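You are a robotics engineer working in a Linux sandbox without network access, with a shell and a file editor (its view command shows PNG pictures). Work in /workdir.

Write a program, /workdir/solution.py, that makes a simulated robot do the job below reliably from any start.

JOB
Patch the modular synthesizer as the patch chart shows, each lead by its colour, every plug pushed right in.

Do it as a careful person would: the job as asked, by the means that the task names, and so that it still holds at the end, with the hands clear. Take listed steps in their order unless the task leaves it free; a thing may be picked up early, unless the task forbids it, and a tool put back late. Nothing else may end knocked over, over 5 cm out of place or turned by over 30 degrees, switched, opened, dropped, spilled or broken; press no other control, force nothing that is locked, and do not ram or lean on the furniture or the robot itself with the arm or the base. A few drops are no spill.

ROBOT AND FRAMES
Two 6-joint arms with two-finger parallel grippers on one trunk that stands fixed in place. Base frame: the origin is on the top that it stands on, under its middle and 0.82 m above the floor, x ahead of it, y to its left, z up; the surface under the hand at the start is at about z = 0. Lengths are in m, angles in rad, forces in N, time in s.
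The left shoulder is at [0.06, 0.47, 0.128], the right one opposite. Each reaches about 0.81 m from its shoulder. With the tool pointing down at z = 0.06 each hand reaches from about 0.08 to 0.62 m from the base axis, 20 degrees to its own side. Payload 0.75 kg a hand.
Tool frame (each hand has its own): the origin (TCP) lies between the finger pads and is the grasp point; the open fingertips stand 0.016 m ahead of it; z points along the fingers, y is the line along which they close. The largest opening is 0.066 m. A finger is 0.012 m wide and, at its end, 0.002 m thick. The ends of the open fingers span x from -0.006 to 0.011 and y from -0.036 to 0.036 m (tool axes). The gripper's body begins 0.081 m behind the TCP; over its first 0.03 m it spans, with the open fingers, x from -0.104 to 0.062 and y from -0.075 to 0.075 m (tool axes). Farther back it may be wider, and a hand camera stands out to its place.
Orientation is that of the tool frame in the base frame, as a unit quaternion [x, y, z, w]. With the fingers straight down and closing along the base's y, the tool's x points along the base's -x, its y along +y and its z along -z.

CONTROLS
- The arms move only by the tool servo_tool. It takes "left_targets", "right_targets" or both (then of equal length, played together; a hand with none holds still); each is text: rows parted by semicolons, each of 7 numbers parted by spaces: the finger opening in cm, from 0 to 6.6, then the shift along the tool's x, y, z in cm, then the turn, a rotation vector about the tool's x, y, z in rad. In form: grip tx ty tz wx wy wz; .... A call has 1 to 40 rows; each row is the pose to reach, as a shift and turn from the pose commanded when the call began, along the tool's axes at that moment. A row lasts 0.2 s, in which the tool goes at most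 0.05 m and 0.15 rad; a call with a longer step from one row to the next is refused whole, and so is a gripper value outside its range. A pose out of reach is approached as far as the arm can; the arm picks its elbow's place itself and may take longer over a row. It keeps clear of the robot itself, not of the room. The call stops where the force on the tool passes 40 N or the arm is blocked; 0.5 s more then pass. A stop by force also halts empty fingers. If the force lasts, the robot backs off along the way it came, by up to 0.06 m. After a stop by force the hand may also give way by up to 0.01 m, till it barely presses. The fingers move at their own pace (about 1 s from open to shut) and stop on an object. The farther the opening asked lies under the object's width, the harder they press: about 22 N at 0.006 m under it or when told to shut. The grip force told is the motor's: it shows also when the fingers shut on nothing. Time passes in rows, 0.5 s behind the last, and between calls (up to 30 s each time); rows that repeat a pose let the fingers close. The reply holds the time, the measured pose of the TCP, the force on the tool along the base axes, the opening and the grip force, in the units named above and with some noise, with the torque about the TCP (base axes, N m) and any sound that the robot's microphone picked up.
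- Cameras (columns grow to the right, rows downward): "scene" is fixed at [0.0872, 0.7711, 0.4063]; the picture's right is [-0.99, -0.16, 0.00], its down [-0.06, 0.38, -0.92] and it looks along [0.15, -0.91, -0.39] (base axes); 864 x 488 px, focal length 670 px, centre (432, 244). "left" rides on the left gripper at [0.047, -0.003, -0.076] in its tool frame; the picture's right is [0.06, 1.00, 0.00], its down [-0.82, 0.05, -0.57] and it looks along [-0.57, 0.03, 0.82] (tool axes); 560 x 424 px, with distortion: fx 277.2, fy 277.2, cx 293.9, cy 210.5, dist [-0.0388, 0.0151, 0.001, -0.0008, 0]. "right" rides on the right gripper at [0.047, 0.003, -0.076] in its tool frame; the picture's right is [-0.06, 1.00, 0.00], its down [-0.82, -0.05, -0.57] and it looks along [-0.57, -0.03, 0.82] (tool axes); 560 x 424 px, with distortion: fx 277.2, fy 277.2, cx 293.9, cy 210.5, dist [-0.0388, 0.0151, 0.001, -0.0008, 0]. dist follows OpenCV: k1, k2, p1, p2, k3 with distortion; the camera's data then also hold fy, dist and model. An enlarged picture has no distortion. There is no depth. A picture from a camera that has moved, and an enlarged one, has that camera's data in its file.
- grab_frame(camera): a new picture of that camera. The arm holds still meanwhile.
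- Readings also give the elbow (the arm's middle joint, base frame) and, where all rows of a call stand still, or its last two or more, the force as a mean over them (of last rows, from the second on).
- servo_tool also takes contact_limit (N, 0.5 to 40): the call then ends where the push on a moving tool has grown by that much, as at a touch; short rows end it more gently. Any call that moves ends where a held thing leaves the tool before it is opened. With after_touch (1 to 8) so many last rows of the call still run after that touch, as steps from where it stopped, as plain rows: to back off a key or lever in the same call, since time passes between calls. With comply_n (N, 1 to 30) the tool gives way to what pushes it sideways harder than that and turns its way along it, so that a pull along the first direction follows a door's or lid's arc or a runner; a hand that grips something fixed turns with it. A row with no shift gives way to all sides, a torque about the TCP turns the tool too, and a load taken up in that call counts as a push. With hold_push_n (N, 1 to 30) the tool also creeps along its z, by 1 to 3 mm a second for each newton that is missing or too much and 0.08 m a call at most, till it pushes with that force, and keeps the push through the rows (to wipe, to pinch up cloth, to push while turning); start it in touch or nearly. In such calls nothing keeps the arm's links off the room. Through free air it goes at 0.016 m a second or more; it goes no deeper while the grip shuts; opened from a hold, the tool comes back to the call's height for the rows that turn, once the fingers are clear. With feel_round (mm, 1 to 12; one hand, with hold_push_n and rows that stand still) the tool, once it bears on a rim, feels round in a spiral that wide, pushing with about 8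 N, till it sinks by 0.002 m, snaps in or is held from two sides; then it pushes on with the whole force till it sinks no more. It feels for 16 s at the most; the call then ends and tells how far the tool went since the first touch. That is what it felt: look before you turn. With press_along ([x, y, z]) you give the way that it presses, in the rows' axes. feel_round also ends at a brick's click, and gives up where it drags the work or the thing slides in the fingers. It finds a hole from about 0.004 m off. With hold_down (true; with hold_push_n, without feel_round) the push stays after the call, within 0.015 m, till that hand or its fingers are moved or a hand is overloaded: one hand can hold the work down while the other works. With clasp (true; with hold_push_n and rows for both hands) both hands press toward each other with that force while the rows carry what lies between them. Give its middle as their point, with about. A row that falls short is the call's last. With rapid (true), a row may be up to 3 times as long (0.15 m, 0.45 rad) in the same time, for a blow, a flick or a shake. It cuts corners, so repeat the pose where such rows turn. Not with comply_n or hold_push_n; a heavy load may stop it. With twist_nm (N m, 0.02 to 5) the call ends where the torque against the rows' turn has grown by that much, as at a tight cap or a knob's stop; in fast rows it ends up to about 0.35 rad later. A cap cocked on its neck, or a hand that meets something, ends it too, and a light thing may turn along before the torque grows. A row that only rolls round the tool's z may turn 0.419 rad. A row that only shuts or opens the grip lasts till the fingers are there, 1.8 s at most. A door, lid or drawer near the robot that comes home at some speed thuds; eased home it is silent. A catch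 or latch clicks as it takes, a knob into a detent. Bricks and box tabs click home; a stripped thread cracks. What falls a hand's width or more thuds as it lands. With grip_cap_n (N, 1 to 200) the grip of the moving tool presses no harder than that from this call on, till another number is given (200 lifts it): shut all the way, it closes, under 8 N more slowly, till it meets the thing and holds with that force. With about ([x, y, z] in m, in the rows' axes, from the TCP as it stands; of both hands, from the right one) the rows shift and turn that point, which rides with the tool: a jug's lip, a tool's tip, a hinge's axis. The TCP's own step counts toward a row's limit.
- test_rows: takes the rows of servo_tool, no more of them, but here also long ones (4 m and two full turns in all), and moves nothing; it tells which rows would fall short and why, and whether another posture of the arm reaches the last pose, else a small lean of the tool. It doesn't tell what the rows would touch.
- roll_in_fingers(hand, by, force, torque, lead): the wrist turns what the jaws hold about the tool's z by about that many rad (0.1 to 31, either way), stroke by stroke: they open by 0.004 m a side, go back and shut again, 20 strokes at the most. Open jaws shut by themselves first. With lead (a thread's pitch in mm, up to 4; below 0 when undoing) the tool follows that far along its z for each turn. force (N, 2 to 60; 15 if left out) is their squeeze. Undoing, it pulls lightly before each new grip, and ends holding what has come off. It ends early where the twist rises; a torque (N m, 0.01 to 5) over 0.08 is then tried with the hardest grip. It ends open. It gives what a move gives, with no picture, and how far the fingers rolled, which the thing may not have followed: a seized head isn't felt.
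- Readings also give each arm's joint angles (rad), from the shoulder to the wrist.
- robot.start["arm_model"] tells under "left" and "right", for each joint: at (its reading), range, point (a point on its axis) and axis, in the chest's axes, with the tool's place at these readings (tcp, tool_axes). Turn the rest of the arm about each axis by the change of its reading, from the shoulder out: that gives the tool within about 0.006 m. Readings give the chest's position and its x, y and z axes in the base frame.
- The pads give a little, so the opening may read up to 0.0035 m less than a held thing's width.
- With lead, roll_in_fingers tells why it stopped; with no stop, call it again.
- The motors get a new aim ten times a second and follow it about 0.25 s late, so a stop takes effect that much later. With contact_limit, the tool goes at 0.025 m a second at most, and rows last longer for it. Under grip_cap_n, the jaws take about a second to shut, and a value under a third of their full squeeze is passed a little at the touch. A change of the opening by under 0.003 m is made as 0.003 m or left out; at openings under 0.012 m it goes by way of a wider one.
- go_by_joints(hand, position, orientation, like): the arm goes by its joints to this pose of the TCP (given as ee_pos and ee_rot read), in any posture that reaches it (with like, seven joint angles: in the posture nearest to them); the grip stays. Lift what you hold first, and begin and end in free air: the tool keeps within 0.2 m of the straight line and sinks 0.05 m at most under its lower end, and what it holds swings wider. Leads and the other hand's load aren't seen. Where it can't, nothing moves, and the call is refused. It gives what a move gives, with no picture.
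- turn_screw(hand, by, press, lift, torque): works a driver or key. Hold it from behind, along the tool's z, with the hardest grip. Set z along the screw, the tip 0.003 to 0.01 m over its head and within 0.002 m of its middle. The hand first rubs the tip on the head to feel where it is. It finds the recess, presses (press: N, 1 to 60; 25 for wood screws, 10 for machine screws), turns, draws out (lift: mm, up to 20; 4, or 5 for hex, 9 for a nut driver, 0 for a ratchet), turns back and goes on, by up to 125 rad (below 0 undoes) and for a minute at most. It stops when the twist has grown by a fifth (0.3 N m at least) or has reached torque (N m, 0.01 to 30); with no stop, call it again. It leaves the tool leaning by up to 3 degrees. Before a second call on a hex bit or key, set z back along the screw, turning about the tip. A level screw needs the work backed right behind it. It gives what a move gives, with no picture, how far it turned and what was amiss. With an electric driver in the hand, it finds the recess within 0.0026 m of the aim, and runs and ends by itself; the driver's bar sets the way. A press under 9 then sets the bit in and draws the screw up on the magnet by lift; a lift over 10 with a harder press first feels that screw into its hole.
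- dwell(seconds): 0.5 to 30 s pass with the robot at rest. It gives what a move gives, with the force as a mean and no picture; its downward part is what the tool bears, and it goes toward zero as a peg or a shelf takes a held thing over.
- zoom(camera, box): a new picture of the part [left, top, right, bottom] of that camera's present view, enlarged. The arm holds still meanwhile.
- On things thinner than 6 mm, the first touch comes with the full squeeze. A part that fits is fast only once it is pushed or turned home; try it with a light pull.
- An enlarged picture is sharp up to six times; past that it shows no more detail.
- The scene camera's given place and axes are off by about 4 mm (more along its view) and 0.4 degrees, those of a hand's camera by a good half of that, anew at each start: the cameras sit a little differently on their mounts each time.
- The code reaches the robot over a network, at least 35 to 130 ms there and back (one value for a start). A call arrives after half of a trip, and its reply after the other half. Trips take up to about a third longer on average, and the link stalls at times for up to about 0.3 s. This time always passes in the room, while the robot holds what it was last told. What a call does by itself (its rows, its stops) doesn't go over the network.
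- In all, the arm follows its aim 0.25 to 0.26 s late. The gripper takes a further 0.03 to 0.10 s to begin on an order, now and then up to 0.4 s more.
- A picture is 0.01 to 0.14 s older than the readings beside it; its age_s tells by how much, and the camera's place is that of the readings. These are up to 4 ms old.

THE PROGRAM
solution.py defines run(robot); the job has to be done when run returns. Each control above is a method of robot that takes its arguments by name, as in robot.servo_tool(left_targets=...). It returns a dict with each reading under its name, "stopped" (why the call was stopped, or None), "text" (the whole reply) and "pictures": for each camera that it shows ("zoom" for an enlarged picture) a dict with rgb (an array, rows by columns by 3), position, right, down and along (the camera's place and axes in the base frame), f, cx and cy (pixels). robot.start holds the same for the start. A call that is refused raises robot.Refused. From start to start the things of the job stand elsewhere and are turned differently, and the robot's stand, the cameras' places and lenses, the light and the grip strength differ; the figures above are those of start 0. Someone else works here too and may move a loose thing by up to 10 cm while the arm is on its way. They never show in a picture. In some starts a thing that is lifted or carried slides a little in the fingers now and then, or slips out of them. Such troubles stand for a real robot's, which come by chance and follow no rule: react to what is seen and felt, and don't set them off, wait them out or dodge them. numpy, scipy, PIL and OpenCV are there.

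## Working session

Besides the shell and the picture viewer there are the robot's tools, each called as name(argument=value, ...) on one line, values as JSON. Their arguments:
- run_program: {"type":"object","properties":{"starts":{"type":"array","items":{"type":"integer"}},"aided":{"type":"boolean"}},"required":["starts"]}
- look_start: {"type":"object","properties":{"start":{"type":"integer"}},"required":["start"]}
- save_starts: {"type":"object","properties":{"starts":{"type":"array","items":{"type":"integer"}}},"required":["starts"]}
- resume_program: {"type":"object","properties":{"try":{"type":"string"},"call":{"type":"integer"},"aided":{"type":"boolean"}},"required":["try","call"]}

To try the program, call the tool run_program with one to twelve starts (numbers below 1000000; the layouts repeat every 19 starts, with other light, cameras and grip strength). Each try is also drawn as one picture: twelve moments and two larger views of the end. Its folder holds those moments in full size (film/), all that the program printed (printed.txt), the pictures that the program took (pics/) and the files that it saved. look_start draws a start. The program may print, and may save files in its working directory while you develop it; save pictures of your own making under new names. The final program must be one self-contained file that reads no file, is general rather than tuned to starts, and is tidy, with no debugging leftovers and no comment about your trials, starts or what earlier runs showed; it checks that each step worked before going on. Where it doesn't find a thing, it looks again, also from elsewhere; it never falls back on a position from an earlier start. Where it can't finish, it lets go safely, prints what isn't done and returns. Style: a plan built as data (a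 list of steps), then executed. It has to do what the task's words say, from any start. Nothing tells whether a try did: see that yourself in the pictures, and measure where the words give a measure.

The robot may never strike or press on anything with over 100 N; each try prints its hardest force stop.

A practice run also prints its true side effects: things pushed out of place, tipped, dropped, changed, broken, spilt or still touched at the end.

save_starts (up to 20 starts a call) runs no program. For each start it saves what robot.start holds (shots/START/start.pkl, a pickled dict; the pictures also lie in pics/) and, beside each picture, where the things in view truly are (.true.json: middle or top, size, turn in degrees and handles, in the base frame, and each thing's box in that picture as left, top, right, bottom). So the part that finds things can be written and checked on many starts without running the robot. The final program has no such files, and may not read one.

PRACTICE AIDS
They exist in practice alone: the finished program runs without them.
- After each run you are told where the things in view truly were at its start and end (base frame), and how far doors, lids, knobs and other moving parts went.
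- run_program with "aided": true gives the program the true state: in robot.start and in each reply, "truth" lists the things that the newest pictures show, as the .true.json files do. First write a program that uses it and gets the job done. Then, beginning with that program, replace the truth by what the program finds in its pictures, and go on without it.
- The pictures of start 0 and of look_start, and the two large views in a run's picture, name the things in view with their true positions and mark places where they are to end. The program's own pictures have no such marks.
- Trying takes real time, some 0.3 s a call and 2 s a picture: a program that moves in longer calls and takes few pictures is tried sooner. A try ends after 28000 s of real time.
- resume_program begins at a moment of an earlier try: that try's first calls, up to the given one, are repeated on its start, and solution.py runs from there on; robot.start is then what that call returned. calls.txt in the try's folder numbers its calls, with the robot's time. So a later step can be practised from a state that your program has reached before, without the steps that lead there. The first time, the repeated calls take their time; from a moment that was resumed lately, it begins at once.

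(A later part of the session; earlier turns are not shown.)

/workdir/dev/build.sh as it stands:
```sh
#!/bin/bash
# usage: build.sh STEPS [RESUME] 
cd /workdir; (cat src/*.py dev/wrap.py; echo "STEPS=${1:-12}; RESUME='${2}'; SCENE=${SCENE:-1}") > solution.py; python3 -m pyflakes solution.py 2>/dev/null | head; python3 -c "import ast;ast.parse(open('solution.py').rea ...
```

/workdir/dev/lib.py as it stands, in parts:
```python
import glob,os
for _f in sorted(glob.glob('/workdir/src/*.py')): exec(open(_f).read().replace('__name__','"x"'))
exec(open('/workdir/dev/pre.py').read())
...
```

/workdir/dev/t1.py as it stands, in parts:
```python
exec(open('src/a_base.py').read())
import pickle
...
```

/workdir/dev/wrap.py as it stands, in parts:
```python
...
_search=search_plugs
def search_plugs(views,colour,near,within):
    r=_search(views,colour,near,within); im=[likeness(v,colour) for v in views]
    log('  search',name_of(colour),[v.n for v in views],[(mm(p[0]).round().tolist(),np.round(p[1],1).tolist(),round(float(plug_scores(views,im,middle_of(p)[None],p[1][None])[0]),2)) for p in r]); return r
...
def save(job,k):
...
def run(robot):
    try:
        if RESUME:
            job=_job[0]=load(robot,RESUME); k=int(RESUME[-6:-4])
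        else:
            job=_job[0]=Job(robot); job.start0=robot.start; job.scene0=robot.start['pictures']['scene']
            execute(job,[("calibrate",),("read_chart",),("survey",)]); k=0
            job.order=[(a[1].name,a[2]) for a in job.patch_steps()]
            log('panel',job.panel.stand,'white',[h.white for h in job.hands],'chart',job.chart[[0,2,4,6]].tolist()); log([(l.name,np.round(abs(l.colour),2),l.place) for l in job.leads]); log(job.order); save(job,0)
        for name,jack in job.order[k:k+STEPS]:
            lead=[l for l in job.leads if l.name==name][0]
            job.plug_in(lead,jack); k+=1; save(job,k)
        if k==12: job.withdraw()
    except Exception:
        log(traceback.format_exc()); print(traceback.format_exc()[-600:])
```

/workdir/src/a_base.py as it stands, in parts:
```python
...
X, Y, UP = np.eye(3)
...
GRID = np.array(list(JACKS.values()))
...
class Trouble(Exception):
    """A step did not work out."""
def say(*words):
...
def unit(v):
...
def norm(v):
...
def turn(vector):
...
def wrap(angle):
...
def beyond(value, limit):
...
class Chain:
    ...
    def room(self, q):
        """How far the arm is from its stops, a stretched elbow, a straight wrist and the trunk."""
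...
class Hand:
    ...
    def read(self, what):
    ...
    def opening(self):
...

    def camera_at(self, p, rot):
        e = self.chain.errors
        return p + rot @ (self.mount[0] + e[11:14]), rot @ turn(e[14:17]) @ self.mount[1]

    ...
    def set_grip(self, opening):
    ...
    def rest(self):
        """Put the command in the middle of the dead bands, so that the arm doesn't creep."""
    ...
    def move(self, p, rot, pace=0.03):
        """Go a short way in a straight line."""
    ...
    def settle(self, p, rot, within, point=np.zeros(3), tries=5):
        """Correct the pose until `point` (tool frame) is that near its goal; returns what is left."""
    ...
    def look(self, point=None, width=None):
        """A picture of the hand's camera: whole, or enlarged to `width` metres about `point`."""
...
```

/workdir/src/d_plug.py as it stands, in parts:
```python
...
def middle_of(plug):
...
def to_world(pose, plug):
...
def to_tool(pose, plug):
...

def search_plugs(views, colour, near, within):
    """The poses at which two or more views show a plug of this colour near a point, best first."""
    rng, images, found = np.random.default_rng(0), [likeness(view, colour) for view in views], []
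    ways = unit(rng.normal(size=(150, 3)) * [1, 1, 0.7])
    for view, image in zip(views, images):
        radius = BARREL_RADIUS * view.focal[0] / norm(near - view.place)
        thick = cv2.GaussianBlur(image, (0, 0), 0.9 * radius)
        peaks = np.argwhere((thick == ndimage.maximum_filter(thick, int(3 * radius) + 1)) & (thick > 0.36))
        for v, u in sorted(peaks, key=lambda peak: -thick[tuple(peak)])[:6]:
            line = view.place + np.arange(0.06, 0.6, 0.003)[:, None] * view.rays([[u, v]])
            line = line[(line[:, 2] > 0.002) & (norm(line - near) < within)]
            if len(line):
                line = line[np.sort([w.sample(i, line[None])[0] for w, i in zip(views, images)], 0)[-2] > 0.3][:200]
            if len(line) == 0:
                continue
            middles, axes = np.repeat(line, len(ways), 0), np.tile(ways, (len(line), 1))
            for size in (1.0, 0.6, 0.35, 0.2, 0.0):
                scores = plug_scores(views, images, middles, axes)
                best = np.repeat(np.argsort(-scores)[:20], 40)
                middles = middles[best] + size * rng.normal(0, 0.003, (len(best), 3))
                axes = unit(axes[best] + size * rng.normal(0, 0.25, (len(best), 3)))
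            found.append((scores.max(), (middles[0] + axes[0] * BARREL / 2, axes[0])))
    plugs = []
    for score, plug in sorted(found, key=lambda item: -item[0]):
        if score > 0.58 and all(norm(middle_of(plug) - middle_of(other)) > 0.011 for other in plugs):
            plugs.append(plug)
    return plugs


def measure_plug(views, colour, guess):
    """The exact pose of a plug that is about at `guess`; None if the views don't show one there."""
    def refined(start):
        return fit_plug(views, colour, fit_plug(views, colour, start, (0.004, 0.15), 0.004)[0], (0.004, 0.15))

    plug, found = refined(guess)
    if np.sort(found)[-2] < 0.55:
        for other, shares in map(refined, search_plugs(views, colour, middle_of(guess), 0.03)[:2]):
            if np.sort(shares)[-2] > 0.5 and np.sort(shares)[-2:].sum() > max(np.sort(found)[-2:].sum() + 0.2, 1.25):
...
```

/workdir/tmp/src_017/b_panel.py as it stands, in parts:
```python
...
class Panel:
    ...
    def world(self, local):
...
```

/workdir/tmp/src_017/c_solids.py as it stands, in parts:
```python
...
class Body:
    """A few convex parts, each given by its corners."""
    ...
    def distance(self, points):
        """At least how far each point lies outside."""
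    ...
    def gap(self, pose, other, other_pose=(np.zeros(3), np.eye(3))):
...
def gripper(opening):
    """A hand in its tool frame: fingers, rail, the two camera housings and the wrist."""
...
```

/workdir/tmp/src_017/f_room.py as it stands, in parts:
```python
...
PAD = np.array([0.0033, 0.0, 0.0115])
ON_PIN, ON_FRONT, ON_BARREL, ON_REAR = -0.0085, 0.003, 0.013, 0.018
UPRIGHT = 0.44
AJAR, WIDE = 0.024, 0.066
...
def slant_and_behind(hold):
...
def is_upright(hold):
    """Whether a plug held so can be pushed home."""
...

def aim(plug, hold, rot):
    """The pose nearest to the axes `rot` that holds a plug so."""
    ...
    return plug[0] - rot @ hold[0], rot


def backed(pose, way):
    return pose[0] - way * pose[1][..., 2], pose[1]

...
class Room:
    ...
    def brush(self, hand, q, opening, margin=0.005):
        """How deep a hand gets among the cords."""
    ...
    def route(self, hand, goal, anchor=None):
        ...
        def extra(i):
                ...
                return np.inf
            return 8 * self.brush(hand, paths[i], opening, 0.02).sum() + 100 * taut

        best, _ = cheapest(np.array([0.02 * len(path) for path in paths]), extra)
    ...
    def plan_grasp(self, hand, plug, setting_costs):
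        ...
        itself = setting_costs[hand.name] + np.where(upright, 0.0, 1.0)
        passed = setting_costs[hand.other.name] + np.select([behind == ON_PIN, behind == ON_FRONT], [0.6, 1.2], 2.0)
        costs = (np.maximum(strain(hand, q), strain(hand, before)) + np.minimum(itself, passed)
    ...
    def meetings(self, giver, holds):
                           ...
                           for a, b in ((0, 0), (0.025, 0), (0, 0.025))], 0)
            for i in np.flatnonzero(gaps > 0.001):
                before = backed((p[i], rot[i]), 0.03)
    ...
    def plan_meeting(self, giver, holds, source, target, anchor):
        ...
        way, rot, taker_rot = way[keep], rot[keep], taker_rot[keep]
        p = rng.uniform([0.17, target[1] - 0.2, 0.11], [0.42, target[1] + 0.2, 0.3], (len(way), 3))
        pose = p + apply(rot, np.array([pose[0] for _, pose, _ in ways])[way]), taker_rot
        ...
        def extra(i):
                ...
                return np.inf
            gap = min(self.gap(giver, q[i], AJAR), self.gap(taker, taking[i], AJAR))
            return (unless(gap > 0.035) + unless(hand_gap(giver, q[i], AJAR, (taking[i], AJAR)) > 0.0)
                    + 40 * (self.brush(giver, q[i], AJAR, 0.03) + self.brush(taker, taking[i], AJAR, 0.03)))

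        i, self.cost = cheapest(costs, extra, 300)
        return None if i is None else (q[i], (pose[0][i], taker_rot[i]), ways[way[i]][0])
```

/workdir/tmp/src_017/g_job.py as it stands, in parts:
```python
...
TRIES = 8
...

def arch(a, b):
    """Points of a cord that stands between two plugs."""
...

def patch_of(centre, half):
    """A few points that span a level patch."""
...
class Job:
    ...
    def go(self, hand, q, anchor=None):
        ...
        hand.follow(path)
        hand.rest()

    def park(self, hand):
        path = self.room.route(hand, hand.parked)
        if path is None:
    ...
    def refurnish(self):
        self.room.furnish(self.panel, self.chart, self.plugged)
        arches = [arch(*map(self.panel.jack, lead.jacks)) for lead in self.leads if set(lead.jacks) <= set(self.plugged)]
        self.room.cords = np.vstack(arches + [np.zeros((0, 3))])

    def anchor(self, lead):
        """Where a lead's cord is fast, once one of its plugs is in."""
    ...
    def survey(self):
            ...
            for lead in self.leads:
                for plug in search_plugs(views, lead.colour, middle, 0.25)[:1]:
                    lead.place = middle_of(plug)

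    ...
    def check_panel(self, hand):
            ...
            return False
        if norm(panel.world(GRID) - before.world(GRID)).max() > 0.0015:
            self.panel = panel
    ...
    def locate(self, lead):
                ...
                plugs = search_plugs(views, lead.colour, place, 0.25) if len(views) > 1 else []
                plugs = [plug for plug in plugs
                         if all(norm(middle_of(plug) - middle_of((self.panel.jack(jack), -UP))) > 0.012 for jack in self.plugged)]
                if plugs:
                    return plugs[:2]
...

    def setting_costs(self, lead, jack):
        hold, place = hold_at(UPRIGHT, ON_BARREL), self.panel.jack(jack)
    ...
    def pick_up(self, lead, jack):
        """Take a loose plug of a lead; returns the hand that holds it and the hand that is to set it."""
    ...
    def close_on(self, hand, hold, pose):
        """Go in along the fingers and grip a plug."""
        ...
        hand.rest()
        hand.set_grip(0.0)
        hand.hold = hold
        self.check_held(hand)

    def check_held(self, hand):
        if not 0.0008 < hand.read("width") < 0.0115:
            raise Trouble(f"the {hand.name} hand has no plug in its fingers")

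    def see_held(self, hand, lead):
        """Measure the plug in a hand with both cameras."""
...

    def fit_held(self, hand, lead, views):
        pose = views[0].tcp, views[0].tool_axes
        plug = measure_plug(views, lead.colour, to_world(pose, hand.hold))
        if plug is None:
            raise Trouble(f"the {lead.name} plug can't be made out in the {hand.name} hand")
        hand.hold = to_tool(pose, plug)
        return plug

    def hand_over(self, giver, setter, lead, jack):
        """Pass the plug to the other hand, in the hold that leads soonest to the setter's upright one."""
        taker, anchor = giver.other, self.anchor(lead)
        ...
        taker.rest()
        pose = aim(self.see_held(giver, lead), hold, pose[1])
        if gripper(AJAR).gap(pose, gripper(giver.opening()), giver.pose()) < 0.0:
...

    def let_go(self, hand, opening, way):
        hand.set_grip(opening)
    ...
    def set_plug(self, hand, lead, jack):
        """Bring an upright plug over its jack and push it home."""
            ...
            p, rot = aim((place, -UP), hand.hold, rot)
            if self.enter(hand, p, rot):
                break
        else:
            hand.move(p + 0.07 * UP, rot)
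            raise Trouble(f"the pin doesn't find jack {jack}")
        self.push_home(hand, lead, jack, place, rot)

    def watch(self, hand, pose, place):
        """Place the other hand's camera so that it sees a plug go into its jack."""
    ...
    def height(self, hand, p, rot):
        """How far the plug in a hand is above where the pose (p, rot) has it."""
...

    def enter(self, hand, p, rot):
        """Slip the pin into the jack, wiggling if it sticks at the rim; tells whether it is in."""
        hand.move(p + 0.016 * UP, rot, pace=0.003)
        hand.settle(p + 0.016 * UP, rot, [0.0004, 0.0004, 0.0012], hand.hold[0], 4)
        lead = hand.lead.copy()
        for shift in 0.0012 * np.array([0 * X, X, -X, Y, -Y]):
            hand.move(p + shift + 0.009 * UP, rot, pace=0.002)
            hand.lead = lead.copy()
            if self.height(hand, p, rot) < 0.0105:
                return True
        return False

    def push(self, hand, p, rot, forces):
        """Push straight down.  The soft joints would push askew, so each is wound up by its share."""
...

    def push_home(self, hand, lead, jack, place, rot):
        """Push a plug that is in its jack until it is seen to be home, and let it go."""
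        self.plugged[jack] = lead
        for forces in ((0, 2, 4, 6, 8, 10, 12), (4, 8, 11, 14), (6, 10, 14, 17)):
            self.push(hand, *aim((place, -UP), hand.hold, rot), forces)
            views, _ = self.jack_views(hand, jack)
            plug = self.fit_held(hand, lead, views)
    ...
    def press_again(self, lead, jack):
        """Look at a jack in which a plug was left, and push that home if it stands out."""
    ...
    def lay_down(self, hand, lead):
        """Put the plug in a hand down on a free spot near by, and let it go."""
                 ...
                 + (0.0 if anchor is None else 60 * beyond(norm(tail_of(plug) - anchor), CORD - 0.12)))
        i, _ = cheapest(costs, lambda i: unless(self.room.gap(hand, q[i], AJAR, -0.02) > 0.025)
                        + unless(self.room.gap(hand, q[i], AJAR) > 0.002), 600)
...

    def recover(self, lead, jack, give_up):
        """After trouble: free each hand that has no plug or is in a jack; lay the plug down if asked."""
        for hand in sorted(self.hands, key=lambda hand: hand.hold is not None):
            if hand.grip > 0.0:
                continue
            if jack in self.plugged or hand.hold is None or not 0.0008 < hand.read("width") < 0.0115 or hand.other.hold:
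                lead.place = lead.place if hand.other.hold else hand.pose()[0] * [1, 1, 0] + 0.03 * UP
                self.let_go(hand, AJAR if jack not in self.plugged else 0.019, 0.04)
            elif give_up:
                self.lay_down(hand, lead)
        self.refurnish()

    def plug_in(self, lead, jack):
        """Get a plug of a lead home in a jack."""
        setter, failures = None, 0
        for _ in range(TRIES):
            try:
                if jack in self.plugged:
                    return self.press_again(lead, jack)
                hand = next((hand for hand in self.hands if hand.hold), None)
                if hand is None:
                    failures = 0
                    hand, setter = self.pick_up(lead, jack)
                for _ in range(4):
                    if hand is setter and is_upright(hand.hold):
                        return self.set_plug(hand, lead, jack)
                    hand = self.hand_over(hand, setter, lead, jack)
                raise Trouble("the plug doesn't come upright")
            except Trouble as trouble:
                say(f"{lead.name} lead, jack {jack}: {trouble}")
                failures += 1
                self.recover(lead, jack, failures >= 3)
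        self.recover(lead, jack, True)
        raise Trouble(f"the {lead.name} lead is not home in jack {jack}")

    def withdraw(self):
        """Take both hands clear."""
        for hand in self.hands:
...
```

```bash
cd /workdir; cat > dev/ed.py <<'E'
A,B,C,D,E_,F,G=['/workdir/src/'+n for n in ('a_base.py','b_panel.py','c_solids.py','d_plug.py','e_chart.py','f_room.py','g_job.py')]
W='/workdir/dev/wrap.py'
def sub(f,a,b):
    s=open(f).read(); assert s.count(a)==1,(f,a,s.count(a)); open(f,'w').write(s.replace(a,b))
def cut(f,a,b,new):
    """replace from the start of a up to the start of b"""
    s=open(f).read(); assert s.count(a)==1,(f,a,s.count(a)); i=s.index(a); j=s.index(b,i+1) if b else len(s); open(f,'w').write(s[:i]+new+s[j:])
E
python3 - <<'E'
exec(open('/workdir/dev/ed.py').read())
sub(F,'-0.0085, 0.003, 0.013, 0.018','-0.0085, 0.001, 0.013, 0.018')
cut(F,'def aim(plug, hold, rot):','def backed','''def aim(plug, hold, rot, slack=0.0):
    """The pose nearest to the axes `rot` that holds a plug so, to within an angle of `slack`."""
    for _ in range(2):
        error = np.cross(rot @ hold[1], plug[1])
        rot = turn(unit(error) * beyond(norm(error), slack)) @ rot
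    return plug[0] - plug[1] * slant_and_behind(hold)[1] - rot @ PAD if slack else plug[0] - rot @ hold[0], rot


''')
sub(F,'''            return 8 * self.brush(hand, paths[i], opening, 0.02).sum() + 100 * taut
''','''            low = norm(np.diff(pose[0][:, :2], axis=0)) @ beyond(0.16, pose[0][1:, 2])
            return 8 * self.brush(hand, paths[i], opening, 0.02).sum() + 100 * taut + 150 * low
''')
sub(F,'i, self.cost = cheapest','i, _ = cheapest')
sub(F,'''            gap = min(self.gap(giver, q[i], AJAR), self.gap(taker, taking[i], AJAR))
''','''            gap = min(self.gap(giver, q[i], AJAR), self.gap(taker, taking[i], AJAR), self.gap(taker, before, AJAR) + 0.01)
''')
sub(F,'p = rng.uniform([0.17, target[1] - 0.2, 0.11], [0.42, target[1] + 0.2, 0.3], (len(way), 3))','p = rng.uniform([0.17, target[1] - 0.2, 0.14], [0.42, target[1] + 0.2, 0.3], (len(way), 3))')
sub(F,'np.select([behind == ON_PIN, behind == ON_FRONT], [0.6, 1.2], 2.0)','np.select([behind == ON_PIN, behind == ON_FRONT], [0.5, 1.3], 2.0)')
sub(F,'for i in np.flatnonzero(gaps > 0.001):','for i in np.flatnonzero(gaps > 0.0015):')

cut(G,'def arch(a, b):','def patch_of','')
cut(G,'        arches = [arch(','    def anchor','''        stubs = [self.panel.jack(jack) + z * UP for jack in self.plugged for z in (0.045, 0.055, 0.065, 0.075)]
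        self.room.cords = np.reshape(stubs, (-1, 3))

''')
sub(G,'before.world(GRID)).max() > 0.0015','before.world(GRID)).max() > 0.004')
cut(G,'                plugs = [plug for plug in plugs\n','                if plugs:','''                plugs = [plug for plug in plugs if self.is_loose(plug)]
''')
sub(G,'''    def setting_costs(''','''    def is_loose(self, plug):
        """Whether a plug seen there is neither in a jack nor a mark on the chart."""
        middle = middle_of(plug)
        return (middle[2] > 0.003 and Body([self.chart]).distance(middle) > 0.002
                and all(norm(middle - self.panel.jack(jack) - z * UP) > 0.0095
                        for jack in self.plugged for z in (0.012, 0.024, 0.036)))

    def setting_costs(''')
sub(G,'''                for plug in search_plugs(views, lead.colour, middle, 0.25)[:1]:
''','''                for plug in list(filter(self.is_loose, search_plugs(views, lead.colour, middle, 0.25)))[:1]:
''')
sub(D,'''        if score > 0.58 and all(''','''        if score > least and all(''')
sub(D,'def search_plugs(views, colour, near, within):','def search_plugs(views, colour, near, within, least=0.7):')
sub(D,'search_plugs(views, colour, middle_of(guess), 0.03)[:2]','search_plugs(views, colour, middle_of(guess), 0.03, 0.55)[:2]')
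cut(G,'        hand.set_grip(0.0)\n        hand.hold = hold','    def fit_held','''        hand.set_grip(0.0)
        self.check_held(hand)
        hand.hold = hold

    def check_held(self, hand):
        if not hand.grips_plug():
            raise Trouble(f"the {hand.name} hand has no plug in its fingers")

''')
sub(A,'''    def camera_at(self''','''    def grips_plug(self):
        """Whether the fingers are shut on something as thick as a plug's pin or barrel."""
        return self.grip == 0.0 and 0.0008 < self.read("width") < 0.0115

    def camera_at(self''')
cut(G,'    def fit_held','    def hand_over','''    def fit_held(self, hand, lead, views):
        """Measure the plug in a hand, as the first of the views places it."""
        pose = next((view.tcp, view.tool_axes) for view in views if view.hand is hand)
        plug = measure_plug(views, lead.colour, to_world(pose, hand.hold))
        if plug is None:
            raise Trouble(f"the {lead.name} plug can't be made out in the {hand.name} hand")
        hand.hold = to_tool(pose, plug)
        return plug

''')
cut(G,'        pose = aim(self.see_held(giver, lead)','    def let_go','''        middle = middle_of(to_world(giver.pose(), giver.hold))
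        plug = self.fit_held(giver, lead, [eye.look(middle, 0.08) for eye in (taker, giver)])
        pose = aim(plug, hold, pose[1], 0.05)
        if gripper(AJAR).gap(pose, gripper(giver.opening()), giver.pose()) < -0.001:
            raise Trouble("the plug has shifted in the fingers")
        self.close_on(taker, hold, pose)
        self.let_go(giver, AJAR, 0.055)
        self.check_held(taker)
        return taker

''')
cut(G,'            if self.enter(hand, p, rot):','    def watch','''            if self.enter(hand, p, rot):
                return self.push_home(hand, lead, jack, place, rot)
        hand.move(p + 0.07 * UP, rot)
        raise Trouble(f"the pin doesn't find jack {jack}")

''')
cut(G,'    def enter(self','    def push(self','''    def enter(self, hand, p, rot):
        """Slip the pin into the jack with a light push; tells whether it is in."""
        hand.move(p + 0.016 * UP, rot, pace=0.003)
        hand.settle(p + 0.016 * UP, rot, [0.0004, 0.0004, 0.0012], hand.hold[0], 4)
        lead = hand.lead.copy()
        hand.move(p + 0.01 * UP, rot, pace=0.002)
        hand.lead = lead
        self.push(hand, p, rot, (2, 4))
        return self.height(hand, p, rot) < 0.0105

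''')
sub(G,'''                break
        hand.rest()

    def push_home''','''                break

    def push_home''')
sub(G,'''for forces in ((0, 2, 4, 6, 8, 10, 12), (4, 8, 11, 14), (6, 10, 14, 17)):
            self.push(hand, *aim((place, -UP), hand.hold, rot), forces)
''','''for forces in ((6, 8, 10, 12, 14, 15), (5, 9, 12, 15, 17), (6, 10, 14, 17, 20)):
            self.push(hand, *aim((place, -UP), hand.hold, rot), forces)
            hand.rest()
''')
cut(G,'    def recover(','    def plug_in','''    def recover(self, lead, jack, give_up):
        """After trouble, part the hands.  One keeps a loose plug, or lays it down if `give_up`."""
        keeper = next((hand for hand in self.hands if hand.hold and hand.grips_plug() and jack not in self.plugged), None)
        for hand in self.hands:
            if hand is keeper:
                continue
            if hand.hold and keeper is None:
                lead.place = hand.pose()[0] * [1, 1, 0] + 0.03 * UP
            if hand.grip < WIDE:
                self.let_go(hand, max(hand.grip, 0.019), 0.04)
        self.refurnish()
        if keeper and give_up:
            self.lay_down(keeper, lead)

''')
cut(G,'        setter, failures = None, 0','    def withdraw','''        setter, failures = None, 0
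        for attempt in range(TRIES):
            try:
                if attempt:
                    self.recover(lead, jack, failures >= 3)
                if jack in self.plugged:
                    return self.press_again(lead, jack)
                hand = next((hand for hand in self.hands if hand.hold), None)
                if hand is None:
                    failures = 0
                    hand, setter = self.pick_up(lead, jack)
                for _ in range(4):
                    if hand is setter and is_upright(hand.hold):
                        return self.set_plug(hand, lead, jack)
                    hand = self.hand_over(hand, setter, lead, jack)
                raise Trouble("the plug doesn't come upright")
            except Trouble as trouble:
                say(f"{lead.name} lead, jack {jack}: {trouble}; trying again")
                failures += 1
        self.recover(lead, jack, True)
        raise Trouble(f"the {lead.name} lead is not home in jack {jack}")

''')
sub(W,'def search_plugs(views,colour,near,within):\n    r=_search(views,colour,near,within)','def search_plugs(views,colour,near,within,*a):\n    r=_search(views,colour,near,within,*a)')
sub(W,'''            job.plug_in(lead,jack); k+=1; save(job,k)''','''            try: job.plug_in(lead,jack)
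            except Trouble as t: say('GAVE UP',t)
            k+=1; save(job,k)''')
E
grep -n "see_held\|def aim" -A3 src/*.py | head -30; dev/build.sh 12
```

```text
src/f_room.py:40:def aim(plug, hold, rot, slack=0.0):
src/f_room.py-41-    """The pose nearest to the axes `rot` that holds a plug so, to within an angle of `slack`."""
src/f_room.py-42-    for _ in range(2):
src/f_room.py-43-        error = np.cross(rot @ hold[1], plug[1])
```

```bash
cd /workdir; python3 - <<'E'
exec(open('/workdir/dev/ed.py').read())
sub(F,'''    return plug[0] - plug[1] * slant_and_behind(hold)[1] - rot @ PAD if slack else plug[0] - rot @ hold[0], rot
''','''    behind = slant_and_behind(hold)[1]
    return plug[0] - plug[1] * behind - rot @ (hold[0] - hold[1] * behind), rot
''')
E
dev/build.sh 4
```

```text
(no output)
```

run_program(starts=[1,7,2])

```text
start 1: the program ran to its end; ended at 729 s after 537 calls; force stops 0; side effects: none; picture: runs/018_start1/film.png
truly, at the start (base frame, m): yellow patch lead middle [0.221, -0.407, 0.01]; yellow plug middle [0.195, -0.314, 0.013], turned 109.0 degrees; yellow plug middle [0.239, -0.312, 0.013], turned 132.0 degrees; blue patch lead middle [0.288, 0.193, 0.01]; blue plug middle [0.27, 0.099, 0.013], turned 152.0 degrees; blue plug middle [0.314, 0.101, 0.013], turned 48.0 degrees; green patch lead middle [0.313, -0.403, 0.01]; green plug middle [0.287, -0.31, 0.013], turned 98.0 degrees; green plug middle [0.331, -0.308, 0.013], turned 103.0 degrees; purple patch lead middle [0.38, 0.197, 0.01]; purple plug middle [0.362, 0.103, 0.013], turned 100.0 degrees; purple plug middle [0.406, 0.104, 0.013], turned 141.0 degrees; orange patch lead middle [0.405, -0.399, 0.01]; orange plug middle [0.379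, -0.306, 0.013], turned 111.0 degrees; orange plug middle [0.423, -0.304, 0.013], turned 132.0 degrees; modular synthesizer middle [0.286, -0.105, 0.037], turned -88.0 degrees
truly, at the end (base frame, m): red patch lead middle [0.196, 0.189, 0.01]; red plug middle [0.178, 0.095, 0.013], turned 117.0 degrees; yellow patch lead middle [0.221, -0.407, 0.01]; yellow plug middle [0.195, -0.314, 0.013], turned 67.0 degrees; yellow plug middle [0.239, -0.312, 0.013], turned 143.0 degrees; green patch lead middle [0.313, -0.403, 0.01]; green plug middle [0.287, -0.31, 0.013], turned 91.0 degrees; green plug middle [0.331, -0.308, 0.013], turned 136.0 degrees; purple patch lead middle [0.298, -0.154, 0.084]; purple plug middle [0.267, -0.13, 0.064], turned -171.0 degrees; purple plug middle [0.269, -0.178, 0.064], turned -158.0 degrees; orange patch lead middle [0.3, -0.172, 0.131]; orange plug middle [0.233, -0.131, 0.064], turned 59.0 degrees; orange plug middle [0.305, -0.225, 0.064], turned 131.0 degrees; modular synthesizer middle [0.285, -0.105, 0.037], turned -88.0 degrees; synthesizer board middle [0.3, -0.105, 0.004], turned -88.0 degrees
purple lead, jack (3, 1): the pin doesn't find jack (3, 1); trying again
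orange lead, jack (5, 0): the orange plug can't be made out in the left hand; trying again
orange lead, jack (5, 0): the orange plug can't be made out in the left hand; trying again
orange lead, jack (5, 0): the orange plug can't be made out in the left hand; trying again

start 7: the program ran to its end; ended at 7 s after 4 calls; force stops 0; side effects: none; picture: runs/018_start7/film.png
truly, at the start (base frame, m): red patch lead middle [0.262, 0.133, 0.01]; red plug middle [0.24, 0.039, 0.013], turned 95.0 degrees; red plug middle [0.284, 0.039, 0.013], turned 53.0 degrees; yellow patch lead middle [0.259, -0.464, 0.01]; yellow plug middle [0.238, -0.37, 0.013], turned 107.0 degrees; yellow plug middle [0.282, -0.371, 0.013], turned 129.0 degrees; blue patch lead middle [0.354, 0.132, 0.01]; blue plug middle [0.332, 0.038, 0.013], turned 150.0 degrees; blue plug middle [0.376, 0.038, 0.013], turned 46.0 degrees; green patch lead middle [0.351, -0.465, 0.01]; green plug middle [0.33, -0.371, 0.013], turned 95.0 degrees; green plug middle [0.374, -0.371, 0.013], turned 98.0 degrees; purple patch lead middle [0.446, 0.132, 0.01]; purple plug middle [0.424, 0.038, 0.013], turned 96.0 degrees; purple plug middle [0.468, 0.038, 0.013], turned 137.0 degrees; orange patch lead middle [0.443, -0.465, 0.01]
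truly, at the end (base frame, m): red patch lead middle [0.262, 0.133, 0.01]; red plug middle [0.24, 0.039, 0.013], turned 95.0 degrees; red plug middle [0.284, 0.039, 0.013], turned 53.0 degrees; yellow patch lead middle [0.259, -0.464, 0.01]; yellow plug middle [0.238, -0.37, 0.013], turned 107.0 degrees; yellow plug middle [0.282, -0.371, 0.013], turned 129.0 degrees; blue patch lead middle [0.354, 0.132, 0.01]; blue plug middle [0.332, 0.038, 0.013], turned 150.0 degrees; blue plug middle [0.376, 0.038, 0.013], turned 46.0 degrees; green patch lead middle [0.351, -0.465, 0.01]; green plug middle [0.374, -0.371, 0.013], turned 98.0 degrees; purple patch lead middle [0.446, 0.132, 0.01]; purple plug middle [0.424, 0.038, 0.013], turned 96.0 degrees; purple plug middle [0.468, 0.038, 0.013], turned 137.0 degrees; orange patch lead middle [0.443, -0.465, 0.01]; modular synthesizer middle [0.338, -0.166, 0.037], turned -90.0 degrees
  r = _umath_linalg.det(a, signature=signature)
rm/_rotation.pyx", line 1159, in scipy.spatial.transform._rotation.Rotation.from_matrix
    u, s, vh = gufunc(a, signature=signature)
               ~~~~~~^^^^^^^^^^^^^^^^^^^^^^^^
    raise LinAlgError("SVD did not converge")
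numpy.linalg.LinAlgError: SVD did not converge

start 2: the program ran to its end; ended at 730 s after 515 calls; force stops 0; side effects: none; picture: runs/018_start2/film.png
truly, at the start (base frame, m): red patch lead middle [0.21, 0.31, 0.01]; red plug middle [0.189, 0.216, 0.013], turned 96.0 degrees; red plug middle [0.233, 0.216, 0.013], turned 54.0 degrees; yellow patch lead middle [0.215, -0.287, 0.01]; yellow plug middle [0.192, -0.193, 0.013], turned 108.0 degrees; yellow plug middle [0.236, -0.193, 0.013], turned 129.0 degrees; blue patch lead middle [0.302, 0.311, 0.01]; blue plug middle [0.281, 0.217, 0.013], turned 150.0 degrees; blue plug middle [0.325, 0.217, 0.013], turned 47.0 degrees; green patch lead middle [0.307, -0.286, 0.01]; green plug middle [0.284, -0.192, 0.013], turned 95.0 degrees; green plug middle [0.328, -0.192, 0.013], turned 97.0 degrees; purple patch lead middle [0.394, 0.312, 0.01]; purple plug middle [0.373, 0.218, 0.013], turned 98.0 degrees; purple plug middle [0.417, 0.218, 0.013], turned 138.0 degrees; orange patch lead middle [0.399, -0.285, 0.01]
truly, at the end (base frame, m): red patch lead middle [0.356, 0.175, 0.087]; red plug middle [0.302, 0.133, 0.064], turned 20.0 degrees; red plug middle [0.371, 0.108, 0.015], turned 3.0 degrees; yellow patch lead middle [0.215, -0.287, 0.01]; yellow plug middle [0.192, -0.193, 0.013], turned 113.0 degrees; yellow plug middle [0.236, -0.193, 0.013], turned 132.0 degrees; blue patch lead middle [0.302, 0.311, 0.01]; blue plug middle [0.282, 0.217, 0.013], turned 42.0 degrees; blue plug middle [0.325, 0.217, 0.013], turned 94.0 degrees; green patch lead middle [0.307, -0.286, 0.01]; green plug middle [0.284, -0.192, 0.013], turned 98.0 degrees; green plug middle [0.328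, -0.192, 0.013], turned 103.0 degrees; purple patch lead middle [0.311, -0.02, 0.099]; purple plug middle [0.27, -0.012, 0.064], turned 163.0 degrees; purple plug middle [0.27, -0.06, 0.064], turned -56.0 degrees; orange patch lead middle [0.399, -0.285, 0.01]
purple lead, jack (4, 1): the plug has shifted in the fingers; trying again
purple lead, jack (4, 1): the plug has shifted in the fingers; trying again
red lead, jack (0, 0): the red plug can't be made out in the right hand; trying again
red lead, jack (0, 0): the red plug can't be made out in the right hand; trying again
red lead, jack (0, 0): the red plug can't be made out in the right hand; trying again
red lead, jack (1, 0): the red plug lies where no hand can take it; trying again
red lead, jack (1, 0): the red plug lies where no hand can take it; trying again
red lead, jack (1, 0): the red plug lies where no hand can take it; trying again
red lead, jack (1, 0): the red plug lies where no hand can take it; trying again
red lead, jack (1, 0): the red plug lies where no hand can take it; trying again
red lead, jack (1, 0): the red plug lies where no hand can take it; trying again
red lead, jack (1, 0): the red plug lies where no hand can take it; trying again
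red lead, jack (1, 0): the red plug lies where no hand can take it; trying again
GAVE UP the red lead is not home in jack (1, 0)
```

```bash
cd /workdir; ls runs | tail -3
```

```text
018_start1
018_start2
018_start7
```

```bash
cd /workdir; tail -22 runs/018_start7/log.txt | cut -c1-200; sed -i 's/np.float64//g; s/array//g' runs/018*/log.txt; grep -v "jack_views\|check_panel" runs/018_start1/log.txt | tail -n +17| cut -c1-170
```

```text
    ~~~~~~~~~~~~~~~~~~~~^^^^^^^^^^^^
  File "solution.py", line 1845, in g
    r=f(self,*a,**k)
  File "solution.py", line 1382, in calibrate
    self.go(hand, hand.chain.true_joints(np.array([x, y, z]), tool_axes(np.pi, 0.25)))
    ~~~~~~~^^^^^^^^^^^^^^^^^^^^^^^^^^^^^^^^^^^^^^^^^^^^^^^^^^^^^^^^^^^^^^^^^^^^^^^^^^^
  File "solution.py", line 1332, in go
    hand.follow(path)
    ~~~~~~~~~~~^^^^^^
  File "solution.py", line 332, in follow
    swing = turn_of(r0.T @ rot)
  File "solution.py", line 68, in turn_of
    return Rotation.from_matrix(matrix).as_rotvec()
           ~~~~~~~~~~~~~~~~~~~~^^^^^^^^
  File "scipy/spatial/transform/_rotation.pyx", line 1159, in scipy.spatial.transform._rotation.Rotation.from_matrix
    u, s, vh = gufunc(a, signature=signature)
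               ~~~~~~^^^^^^^^^^^^^^^^^^^^^^^^
    raise LinAlgError("SVD did not converge")
numpy.linalg.LinAlgError: SVD did not converge

[76 118s cpu14] [('red', (0.78), ([0.218, 0.101, 0.013])), ('yellow', (0.87), ([ 0.193, -0.315,  0.014])), ('blue', (0.68), ([0.31 , 0.105, 0.014])), ('green', (0.56), ([
[76 118s cpu14] [('purple', (3, 1)), ('purple', (4, 1)), ('orange', (5, 0)), ('orange', (3, 2)), ('red', (0, 0)), ('red', (1, 0)), ('yellow', (2, 0)), ('yellow', (0, 1)),
[76 118s cpu14] STATE 0 call 76
[76 118s cpu14] plug_in purple (3, 1)
[76 118s cpu14] pick_up purple (3, 1)
[76 118s cpu14] locate purple
[82 127s cpu15]   search purple [25, 26] [([402.0, 97.0, 16.0], [0.0, -1.0, 0.2], 0.89), ([358.0, 95.0, 13.0], [0.1, -1.0, 0.0], 0.88), ([483.0, 144.0, 23.0], [0.3, 0.6, 
[89 140s cpu16]   measure [27, 28] (([358.5,  94. ,  12.3]), ([ 0.05, -1.  ,  0.02]), 'd', ([ 0.3, -1.2, -0.8]), ([0.97, 0.93]))
[96 147s cpu16]   close_on ('left', '[-5.2  0.  11.5][90.  0.]', 'w', 0.002, 'at', ([359.1,  88.6,  24.5]), 'z', ([ 0.  , -0.02, -1.  ]), 'err', ([ 0.3, -0.5,  0.6]))
[98 149s cpu16] hand_over left right purple (3, 1)
[107 164s cpu17]   measure [29, 30] (([ 208.5, -126.8,  136.9]), ([-0.85,  0.38, -0.36]), 'd', ([ 0.5,  0.2, -0.4]), ([0.97, 0.6 ]))
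[107 164s cpu17]   fit_held ('left', '[-5.4  0.6 11.5][88.  1.]')
[114 172s cpu17]   close_on ('right', '[ 8.8  0.  23.3][25.  0.]', 'w', 0.0085, 'at', ([ 228.4, -136.9,  147.9]), 'z', ([-0.58,  0.49, -0.65]), 'err', ([-0.5,  0.1,  0.8]
[118 176s cpu17] set_plug right purple (3, 1)
[130 201s cpu18]   measure [32, 33] (([ 261.6, -129. ,   77.5]), ([-0.  , -0.02, -1.  ]), 'd', ([-0.2, -0.7,  1.7]), ([0.88, 0.82]))
[130 201s cpu18]   fit_held ('right', '[ 8.8 -0.  21.4][26. -0.]')
[136 211s cpu18]   push ((11.9), [0.3, -3.2, 17.0])
[136 211s cpu18]   enter (np.False_, (11.9), [0.3, -3.2, 17.0], 'x', ([-0.31, -0.84, -0.44]))
[140 213s cpu18]   measure [34, 35] (([ 263.2, -128.4,   75.9]), ([-0.02, -0.05, -1.  ]), 'd', ([-0.3, -0.7,  0.2]), ([0.92, 0.87]))
[140 213s cpu18]   fit_held ('right', '[ 9.4 -0.  20.9][29.  0.]')
[145 221s cpu18]   push ((13.1), [-3.6, -4.0, 12.9])
[145 221s cpu18]   enter (np.False_, (13.1), [-3.6, -4.0, 12.9], 'x', ([-0.3 , -0.82, -0.49]))
[149 223s cpu19]   measure [36, 37] (([ 262.4, -127.8,   76.2]), ([-0.,  0., -1.]), 'd', ([-0.1, -0.2,  0.1]), ([0.94, 0.84]))
[149 223s cpu19]   fit_held ('right', '[ 9.5  0.  20.8][30.  0.]')
[157 234s cpu19]   push ((12.4), [-0.9, -2.0, 18.1])
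[157 234s cpu19]   enter (np.False_, (12.4), [-0.9, -2.0, 18.1], 'x', ([-0.3 , -0.82, -0.49]))
[161 236s cpu19]   measure [38, 39] (([ 262.8, -128.5,   75. ]), ([-0.01, -0.03, -1.  ]), 'd', ([ 0. , -0.1, -0.1]), ([0.92, 0.83]))
[161 236s cpu19]   fit_held ('right', '[ 9.6 -0.  20.8][31.  0.]')
[167 244s cpu19]   push ((13.1), [2.1, 2.0, 13.1])
[167 244s cpu19]   enter (np.False_, (13.1), [2.1, 2.0, 13.1], 'x', ([-0.29, -0.8 , -0.52]))
[168 246s cpu19] SAY purple lead, jack (3, 1): the pin doesn't find jack (3, 1); trying again
[168 246s cpu19] recover purple (3, 1)
[168 246s cpu19] set_plug right purple (3, 1)
[177 254s cpu19]   measure [41, 42] (([ 261.8, -128.8,   75. ]), ([-0.  ,  0.02, -1.  ]), 'd', ([-0.1,  0.1, -0.1]), ([0.83, 0.84]))
[177 254s cpu20]   fit_held ('right', '[ 9.6  0.  20.9][30.  0.]')
[185 264s cpu20]   push ((9.6), [2.4, 1.2, 5.6])
[185 264s cpu20]   enter (np.True_, (9.6), [2.4, 1.2, 5.6], 'x', ([ 0.  , -0.87, -0.49]))
[188 268s cpu20]   push ((-0.8), [4.2, 1.8, 14.2])
[191 269s cpu20]   search purple [43, 44] [([262.0, -130.0, 53.0], [-0.1, 0.2, -1.0], 0.73)]
[191 269s cpu20]   measure [43, 44] (([ 263.5, -129.3,   53.6]), ([ 0.01,  0.02, -1.  ]), 'd', ([ 0.1,  0.1, -0.2]), ([0.96, 0.36]))
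[191 269s cpu20]   fit_held ('right', '[ 9.6 -0.  21.1][29. -0.]')
[197 274s cpu20]   search purple [45, 46] [([264.0, -130.0, 52.0], [-0.0, 0.3, -1.0], 0.79)]
[197 274s cpu20]   measure [45, 46] (([ 263.4, -128.9,   53.5]), ([ 0.01,  0.02, -1.  ]), 'd', ([-0.1,  0.4, -0.1]), ([0.97, 0.5 ]))
[198 274s cpu20] STATE 1 call 198
[198 274s cpu20] plug_in purple (4, 1)
[198 274s cpu20] pick_up purple (4, 1)
[198 274s cpu20] locate purple
[204 284s cpu23]   search purple [47, 48] [([398.0, 51.0, 16.0], [0.6, 0.7, -0.5], 0.81)]
[211 297s cpu24]   measure [49, 50] (([398.6,  51.3,  15.4]), ([ 0.54,  0.66, -0.51]), 'd', ([ 0.7,  0.3, -0.9]), ([0.98, 1.  ]))
[220 307s cpu24]   close_on ('left', '[10.7  0.   7.2][-60.   0.]', 'w', 0.002, 'at', ([405.2,  58.8,  24.4]), 'z', ([-0.  , -0.01, -1.  ]), 'err', ([-0.3, -0.8,  1.9]))
[222 309s cpu24] hand_over left right purple (4, 1)
[231 327s cpu25]   measure [51, 52] (([ 290.1, -208.6,  204.1]), ([ 0.02,  0.08, -1.  ]), 'd', ([-0.2, -3.2,  0.5]), ([0.72, 0.84]))
[231 327s cpu25]   fit_held ('left', '[12.6 -0.2  9.9][-66.   0.]')
[237 339s cpu25]   close_on ('right', '[ 8.8  0.  23.3][25.  0.]', 'w', 0.0095, 'at', ([ 290. , -210.8,  228.9]), 'z', ([ 0.06,  0.45, -0.89]), 'err', ([0.5, 1.1, 0.1]))
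[241 343s cpu25] set_plug right purple (4, 1)
[255 366s cpu26]   measure [54, 55] (([ 262.2, -178.6,   74.1]), ([-0.02, -0.02, -1.  ]), 'd', ([-0.7, -3.2,  0.5]), ([0.65, 0.8 ]))
[255 366s cpu26]   fit_held ('right', '[11.6  0.5 21.4][26.  1.]')
[260 373s cpu26]   push ((13.2), [-0.4, 1.4, 14.1])
[260 373s cpu26]   enter (np.False_, (13.2), [-0.4, 1.4, 14.1], 'x', ([-0.07, -0.89, -0.44]))
[265 376s cpu26]   measure [56, 57] (([ 265.2, -176.3,   76. ]), ([ 0.  , -0.02, -1.  ]), 'd', ([ 0.1, -0.3,  0.1]), ([0.57, 0.88]))
[265 376s cpu26]   fit_held ('right', '[11.8  0.3 21.2][28.  0.]')
[269 382s cpu26]   push ((12.8), [0.2, 2.0, 13.3])
[269 382s cpu26]   enter (np.False_, (12.8), [0.2, 2.0, 13.3], 'x', ([-0.08, -0.88, -0.46]))
[273 384s cpu26]   measure [58, 59] (([ 263.1, -175.6,   76.5]), ([-0.01, -0.07, -1.  ]), 'd', ([-0.1, -0.9,  0.4]), ([0.67, 0.85]))
[273 384s cpu26]   fit_held ('right', '[12.4  0.3 20.4][32.  0.]')
[281 395s cpu26]   push ((5.8), [2.5, 3.6, 5.5])
[281 395s cpu26]   enter (np.True_, (5.8), [2.5, 3.6, 5.5], 'x', ([-0.07, -0.85, -0.53]))
[283 398s cpu26]   push ((-0.7), [3.2, 3.8, 9.6])
[286 398s cpu26]   measure [60, 61] (([ 265.7, -177.7,   53.7]), ([-0.  , -0.01, -1.  ]), 'd', ([ 0.1,  0.1, -0. ]), ([0.63, 0.84]))
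[286 398s cpu26]   fit_held ('right', '[12.4  0.3 20.5][33.  0.]')
[292 403s cpu27]   measure [62, 63] (([ 265.5, -177.2,   53.8]), ([ 0., -0., -1.]), 'd', ([-0.3,  0.5,  0. ]), ([0.8 , 0.88]))
[293 403s cpu27] STATE 2 call 293
[293 403s cpu27] plug_in orange (5, 0)
[293 403s cpu27] pick_up orange (5, 0)
[293 403s cpu27] locate orange
[300 417s cpu29]   search orange [64, 65] [([376.0, -295.0, 16.0], [-0.1, 1.0, 0.1], 0.97), ([420.0, -294.0, 17.0], [-0.1, 1.0, 0.2], 0.97)]
[307 429s cpu29]   measure [66, 67] (([ 420.2, -292.9,   12.2]), ([-0.05,  1.  , -0.05]), 'd', ([ 0.5,  1.1, -4.5]), ([0.97, 1.  ]))
[316 439s cpu29]   close_on ('right', '[-9.7  0.  11.5][-90.   0.]', 'w', 0.0085, 'at', ([ 421.2, -301.2,   24.5]), 'z', ([ 0.01, -0.05, -1.  ]), 'err', ([0.6, 0.8, 0.3])
[318 440s cpu29] hand_over right right orange (5, 0)
[326 453s cpu30]   measure [68, 69] (([ 317.8, -109.2,  158.8]), ([-0.42,  0.44,  0.79]), 'd', ([ 0.9, -2.4, -0.8]), ([0.78, 0.7 ]))
[326 453s cpu30]   fit_held ('right', '[-7.6  0.1  9.9][-93.   0.]')
[332 460s cpu30]   close_on ('left', '[-4.   0.  15.8][120.   0.]', 'w', 0.002, 'at', ([319.2, -94.7, 165.4]), 'z', ([-0.3 , -0.93, -0.23]), 'err', ([-0.6,  0.2, -0.2]))
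[336 464s cpu30] hand_over left right orange (5, 0)
[346 480s cpu31]   search orange [70, 71] [([296.0, -89.0, 156.0], [-0.4, 0.9, -0.2], 0.72)]
[346 480s cpu31]   measure [70, 71] None
[346 480s cpu31] SAY orange lead, jack (5, 0): the orange plug can't be made out in the left hand; trying again
[346 480s cpu31] recover orange (5, 0)
[349 483s cpu31] hand_over left right orange (5, 0)
[357 490s cpu32]   search orange [72, 73] [([318.0, -84.0, 152.0], [-0.4, 0.9, -0.2], 0.7)]
[357 490s cpu32]   measure [72, 73] None
[357 490s cpu32] SAY orange lead, jack (5, 0): the orange plug can't be made out in the left hand; trying again
[357 490s cpu32] recover orange (5, 0)
[360 493s cpu32] hand_over left right orange (5, 0)
[368 501s cpu33]   search orange [74, 75] [([360.0, -96.0, 147.0], [-0.7, 0.7, -0.3], 0.71)]
[368 501s cpu33]   measure [74, 75] None
[368 501s cpu33] SAY orange lead, jack (5, 0): the orange plug can't be made out in the left hand; trying again
[368 501s cpu33] recover orange (5, 0)
[371 505s cpu33] lay_down left orange
[376 514s cpu33] pick_up orange (5, 0)
[376 514s cpu33] locate orange
[383 525s cpu34]   search orange [76, 77] [([411.0, 117.0, 14.0], [0.2, 1.0, 0.0], 0.91)]
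[389 534s cpu34]   measure [78, 79] (([410.9, 117.2,  12.6]), ([0.17, 0.99, 0.02]), 'd', ([-0.2,  0.2, -0.9]), ([1.  , 0.93]))
[395 541s cpu34]   close_on ('left', '[-5.2  0.  11.5][90.  0.]', 'w', 0.002, 'at', ([412. , 122.6,  24.7]), 'z', ([ 0.  ,  0.02, -1.  ]), 'err', ([0.3, 0.4, 0.5]))
[397 543s cpu34] hand_over left right orange (5, 0)
[405 555s cpu35]   measure [80, 81] (([272. , -85.5, 179.1]), ([-0.49,  0.65, -0.58]), 'd', ([ 0.4, -0.5,  0.1]), ([0.93, 0.65]))
[405 555s cpu35]   fit_held ('left', '[-5.8  0.3 11.6][89.  0.]')
[412 563s cpu36]   close_on ('right', '[ 8.8  0.  23.3][25.  0.]', 'w', 0.0087, 'at', ([ 283.8, -100.1,  196.9]), 'z', ([-0.27,  0.41, -0.87]), 'err', ([0.5, 0.8, 1.9]))
[416 566s cpu36] set_plug right orange (5, 0)
[427 581s cpu36]   measure [83, 84] (([ 302. , -223. ,   76.1]), ([-0.  , -0.02, -1.  ]), 'd', ([ 0.3,  0.5, -0.3]), ([0.75, 0.86]))
[427 581s cpu36]   fit_held ('right', '[ 8.4 -0.1 23.8][26. -0.]')
[432 588s cpu36]   push ((6.4), [3.9, 0.7, 5.0])
[432 588s cpu36]   enter (np.True_, (6.4), [3.9, 0.7, 5.0], 'x', ([-0.38, -0.81, -0.44]))
[435 592s cpu36]   push ((-0.8), [5.1, 0.3, 13.8])
[438 592s cpu37]   measure [85, 86] (([ 301.5, -223.7,   53.7]), ([ 0.  ,  0.02, -1.  ]), 'd', ([-0.1, -0.2,  0. ]), ([0.71, 0.81]))
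[438 592s cpu37]   fit_held ('right', '[ 8.6 -0.  23.7][26. -0.]')
[444 597s cpu37]   measure [87, 88] (([ 301.6, -223.4,   53.8]), ([ 0.  ,  0.02, -1.  ]), 'd', ([0.1, 0.3, 0.1]), ([0.95, 0.95]))
[445 597s cpu37] STATE 3 call 445
[445 597s cpu37] plug_in orange (3, 2)
[445 597s cpu37] pick_up orange (3, 2)
[445 597s cpu37] locate orange
[454 620s cpu39]   search orange [89, 90] [([399.0, -158.0, 14.0], [0.3, 1.0, 0.1], 0.99)]
[461 631s cpu40]   measure [91, 92] (([ 399.5, -156.4,   12.7]), ([0.26, 0.97, 0.  ]), 'd', ([ 0.3,  1.3, -0.8]), ([0.98, 0.97]))
[470 642s cpu40]   close_on ('right', '[11.5  0.  13.7][-105.    0.]', 'w', 0.002, 'at', ([ 403.2, -141.8,   24.3]), 'z', ([-0.07, -0.25, -0.96]), 'err', ([-0.1,  0.4,  1
[472 643s cpu40] hand_over right left orange (3, 2)
[482 662s cpu41]   measure [93, 94] (([ 347.3, -140.5,  165.3]), ([-0.2 , -0.96, -0.2 ]), 'd', ([0.2, 1.3, 0.4]), ([0.88, 0.9 ]))
[482 662s cpu41]   fit_held ('right', '[12.9 -0.1 13.9][-104.    0.]')
[486 667s cpu41]   close_on ('left', '[ 8.8  0.  23.3][25.  0.]', 'w', 0.0087, 'at', ([ 350.6, -117.1,  172.6]), 'z', ([ 0.03, -0.85, -0.53]), 'err', ([-0.8, -0.3,  0.9])
[490 670s cpu41] set_plug left orange (3, 2)
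[504 694s cpu42]   measure [96, 97] (([ 228.4, -132.5,   71.9]), ([-0.  ,  0.01, -1.  ]), 'd', ([ 0.1, -2.3,  0.6]), ([0.69, 0.85]))
[504 694s cpu42]   fit_held ('left', '[ 6.5  0.1 23.6][26.  0.]')
[512 706s cpu42]   push ((11.4), [1.4, -4.0, 5.1])
[512 706s cpu42]   enter (np.False_, (11.4), [1.4, -4.0, 5.1], 'x', ([-0.  ,  0.9 , -0.43]))
[516 709s cpu42]   measure [98, 99] (([ 229.9, -131.7,   74.7]), ([ 0.01, -0.01, -1.  ]), 'd', ([ 0.1, -0.1, -0.1]), ([0.66, 0.85]))
[516 709s cpu42]   fit_held ('left', '[ 6.4  0.2 23.8][26.  0.]')
[524 720s cpu43]   push ((10.1), [0.9, -1.5, 5.3])
[524 720s cpu43]   enter (np.True_, (10.1), [0.9, -1.5, 5.3], 'x', ([-0.  ,  0.9 , -0.43]))
[527 723s cpu43]   push ((-0.6), [1.5, -2.8, 14.1])
[530 724s cpu43]   measure [100, 101] (([ 229.2, -129.6,   53.8]), ([ 0.  , -0.01, -1.  ]), 'd', ([0.1, 0.3, 0.3]), ([0.6 , 0.83]))
[530 724s cpu43]   fit_held ('left', '[ 6.6  0.3 23.4][25.  1.]')
[536 729s cpu43]   measure [102, 103] (([ 228.8, -130.6,   53.6]), ([ 0.  , -0.02, -1.  ]), 'd', ([-0.3, -0.9, -0.2]), ([0.98, 0.95]))
[537 729s cpu43] STATE 4 call 537
```

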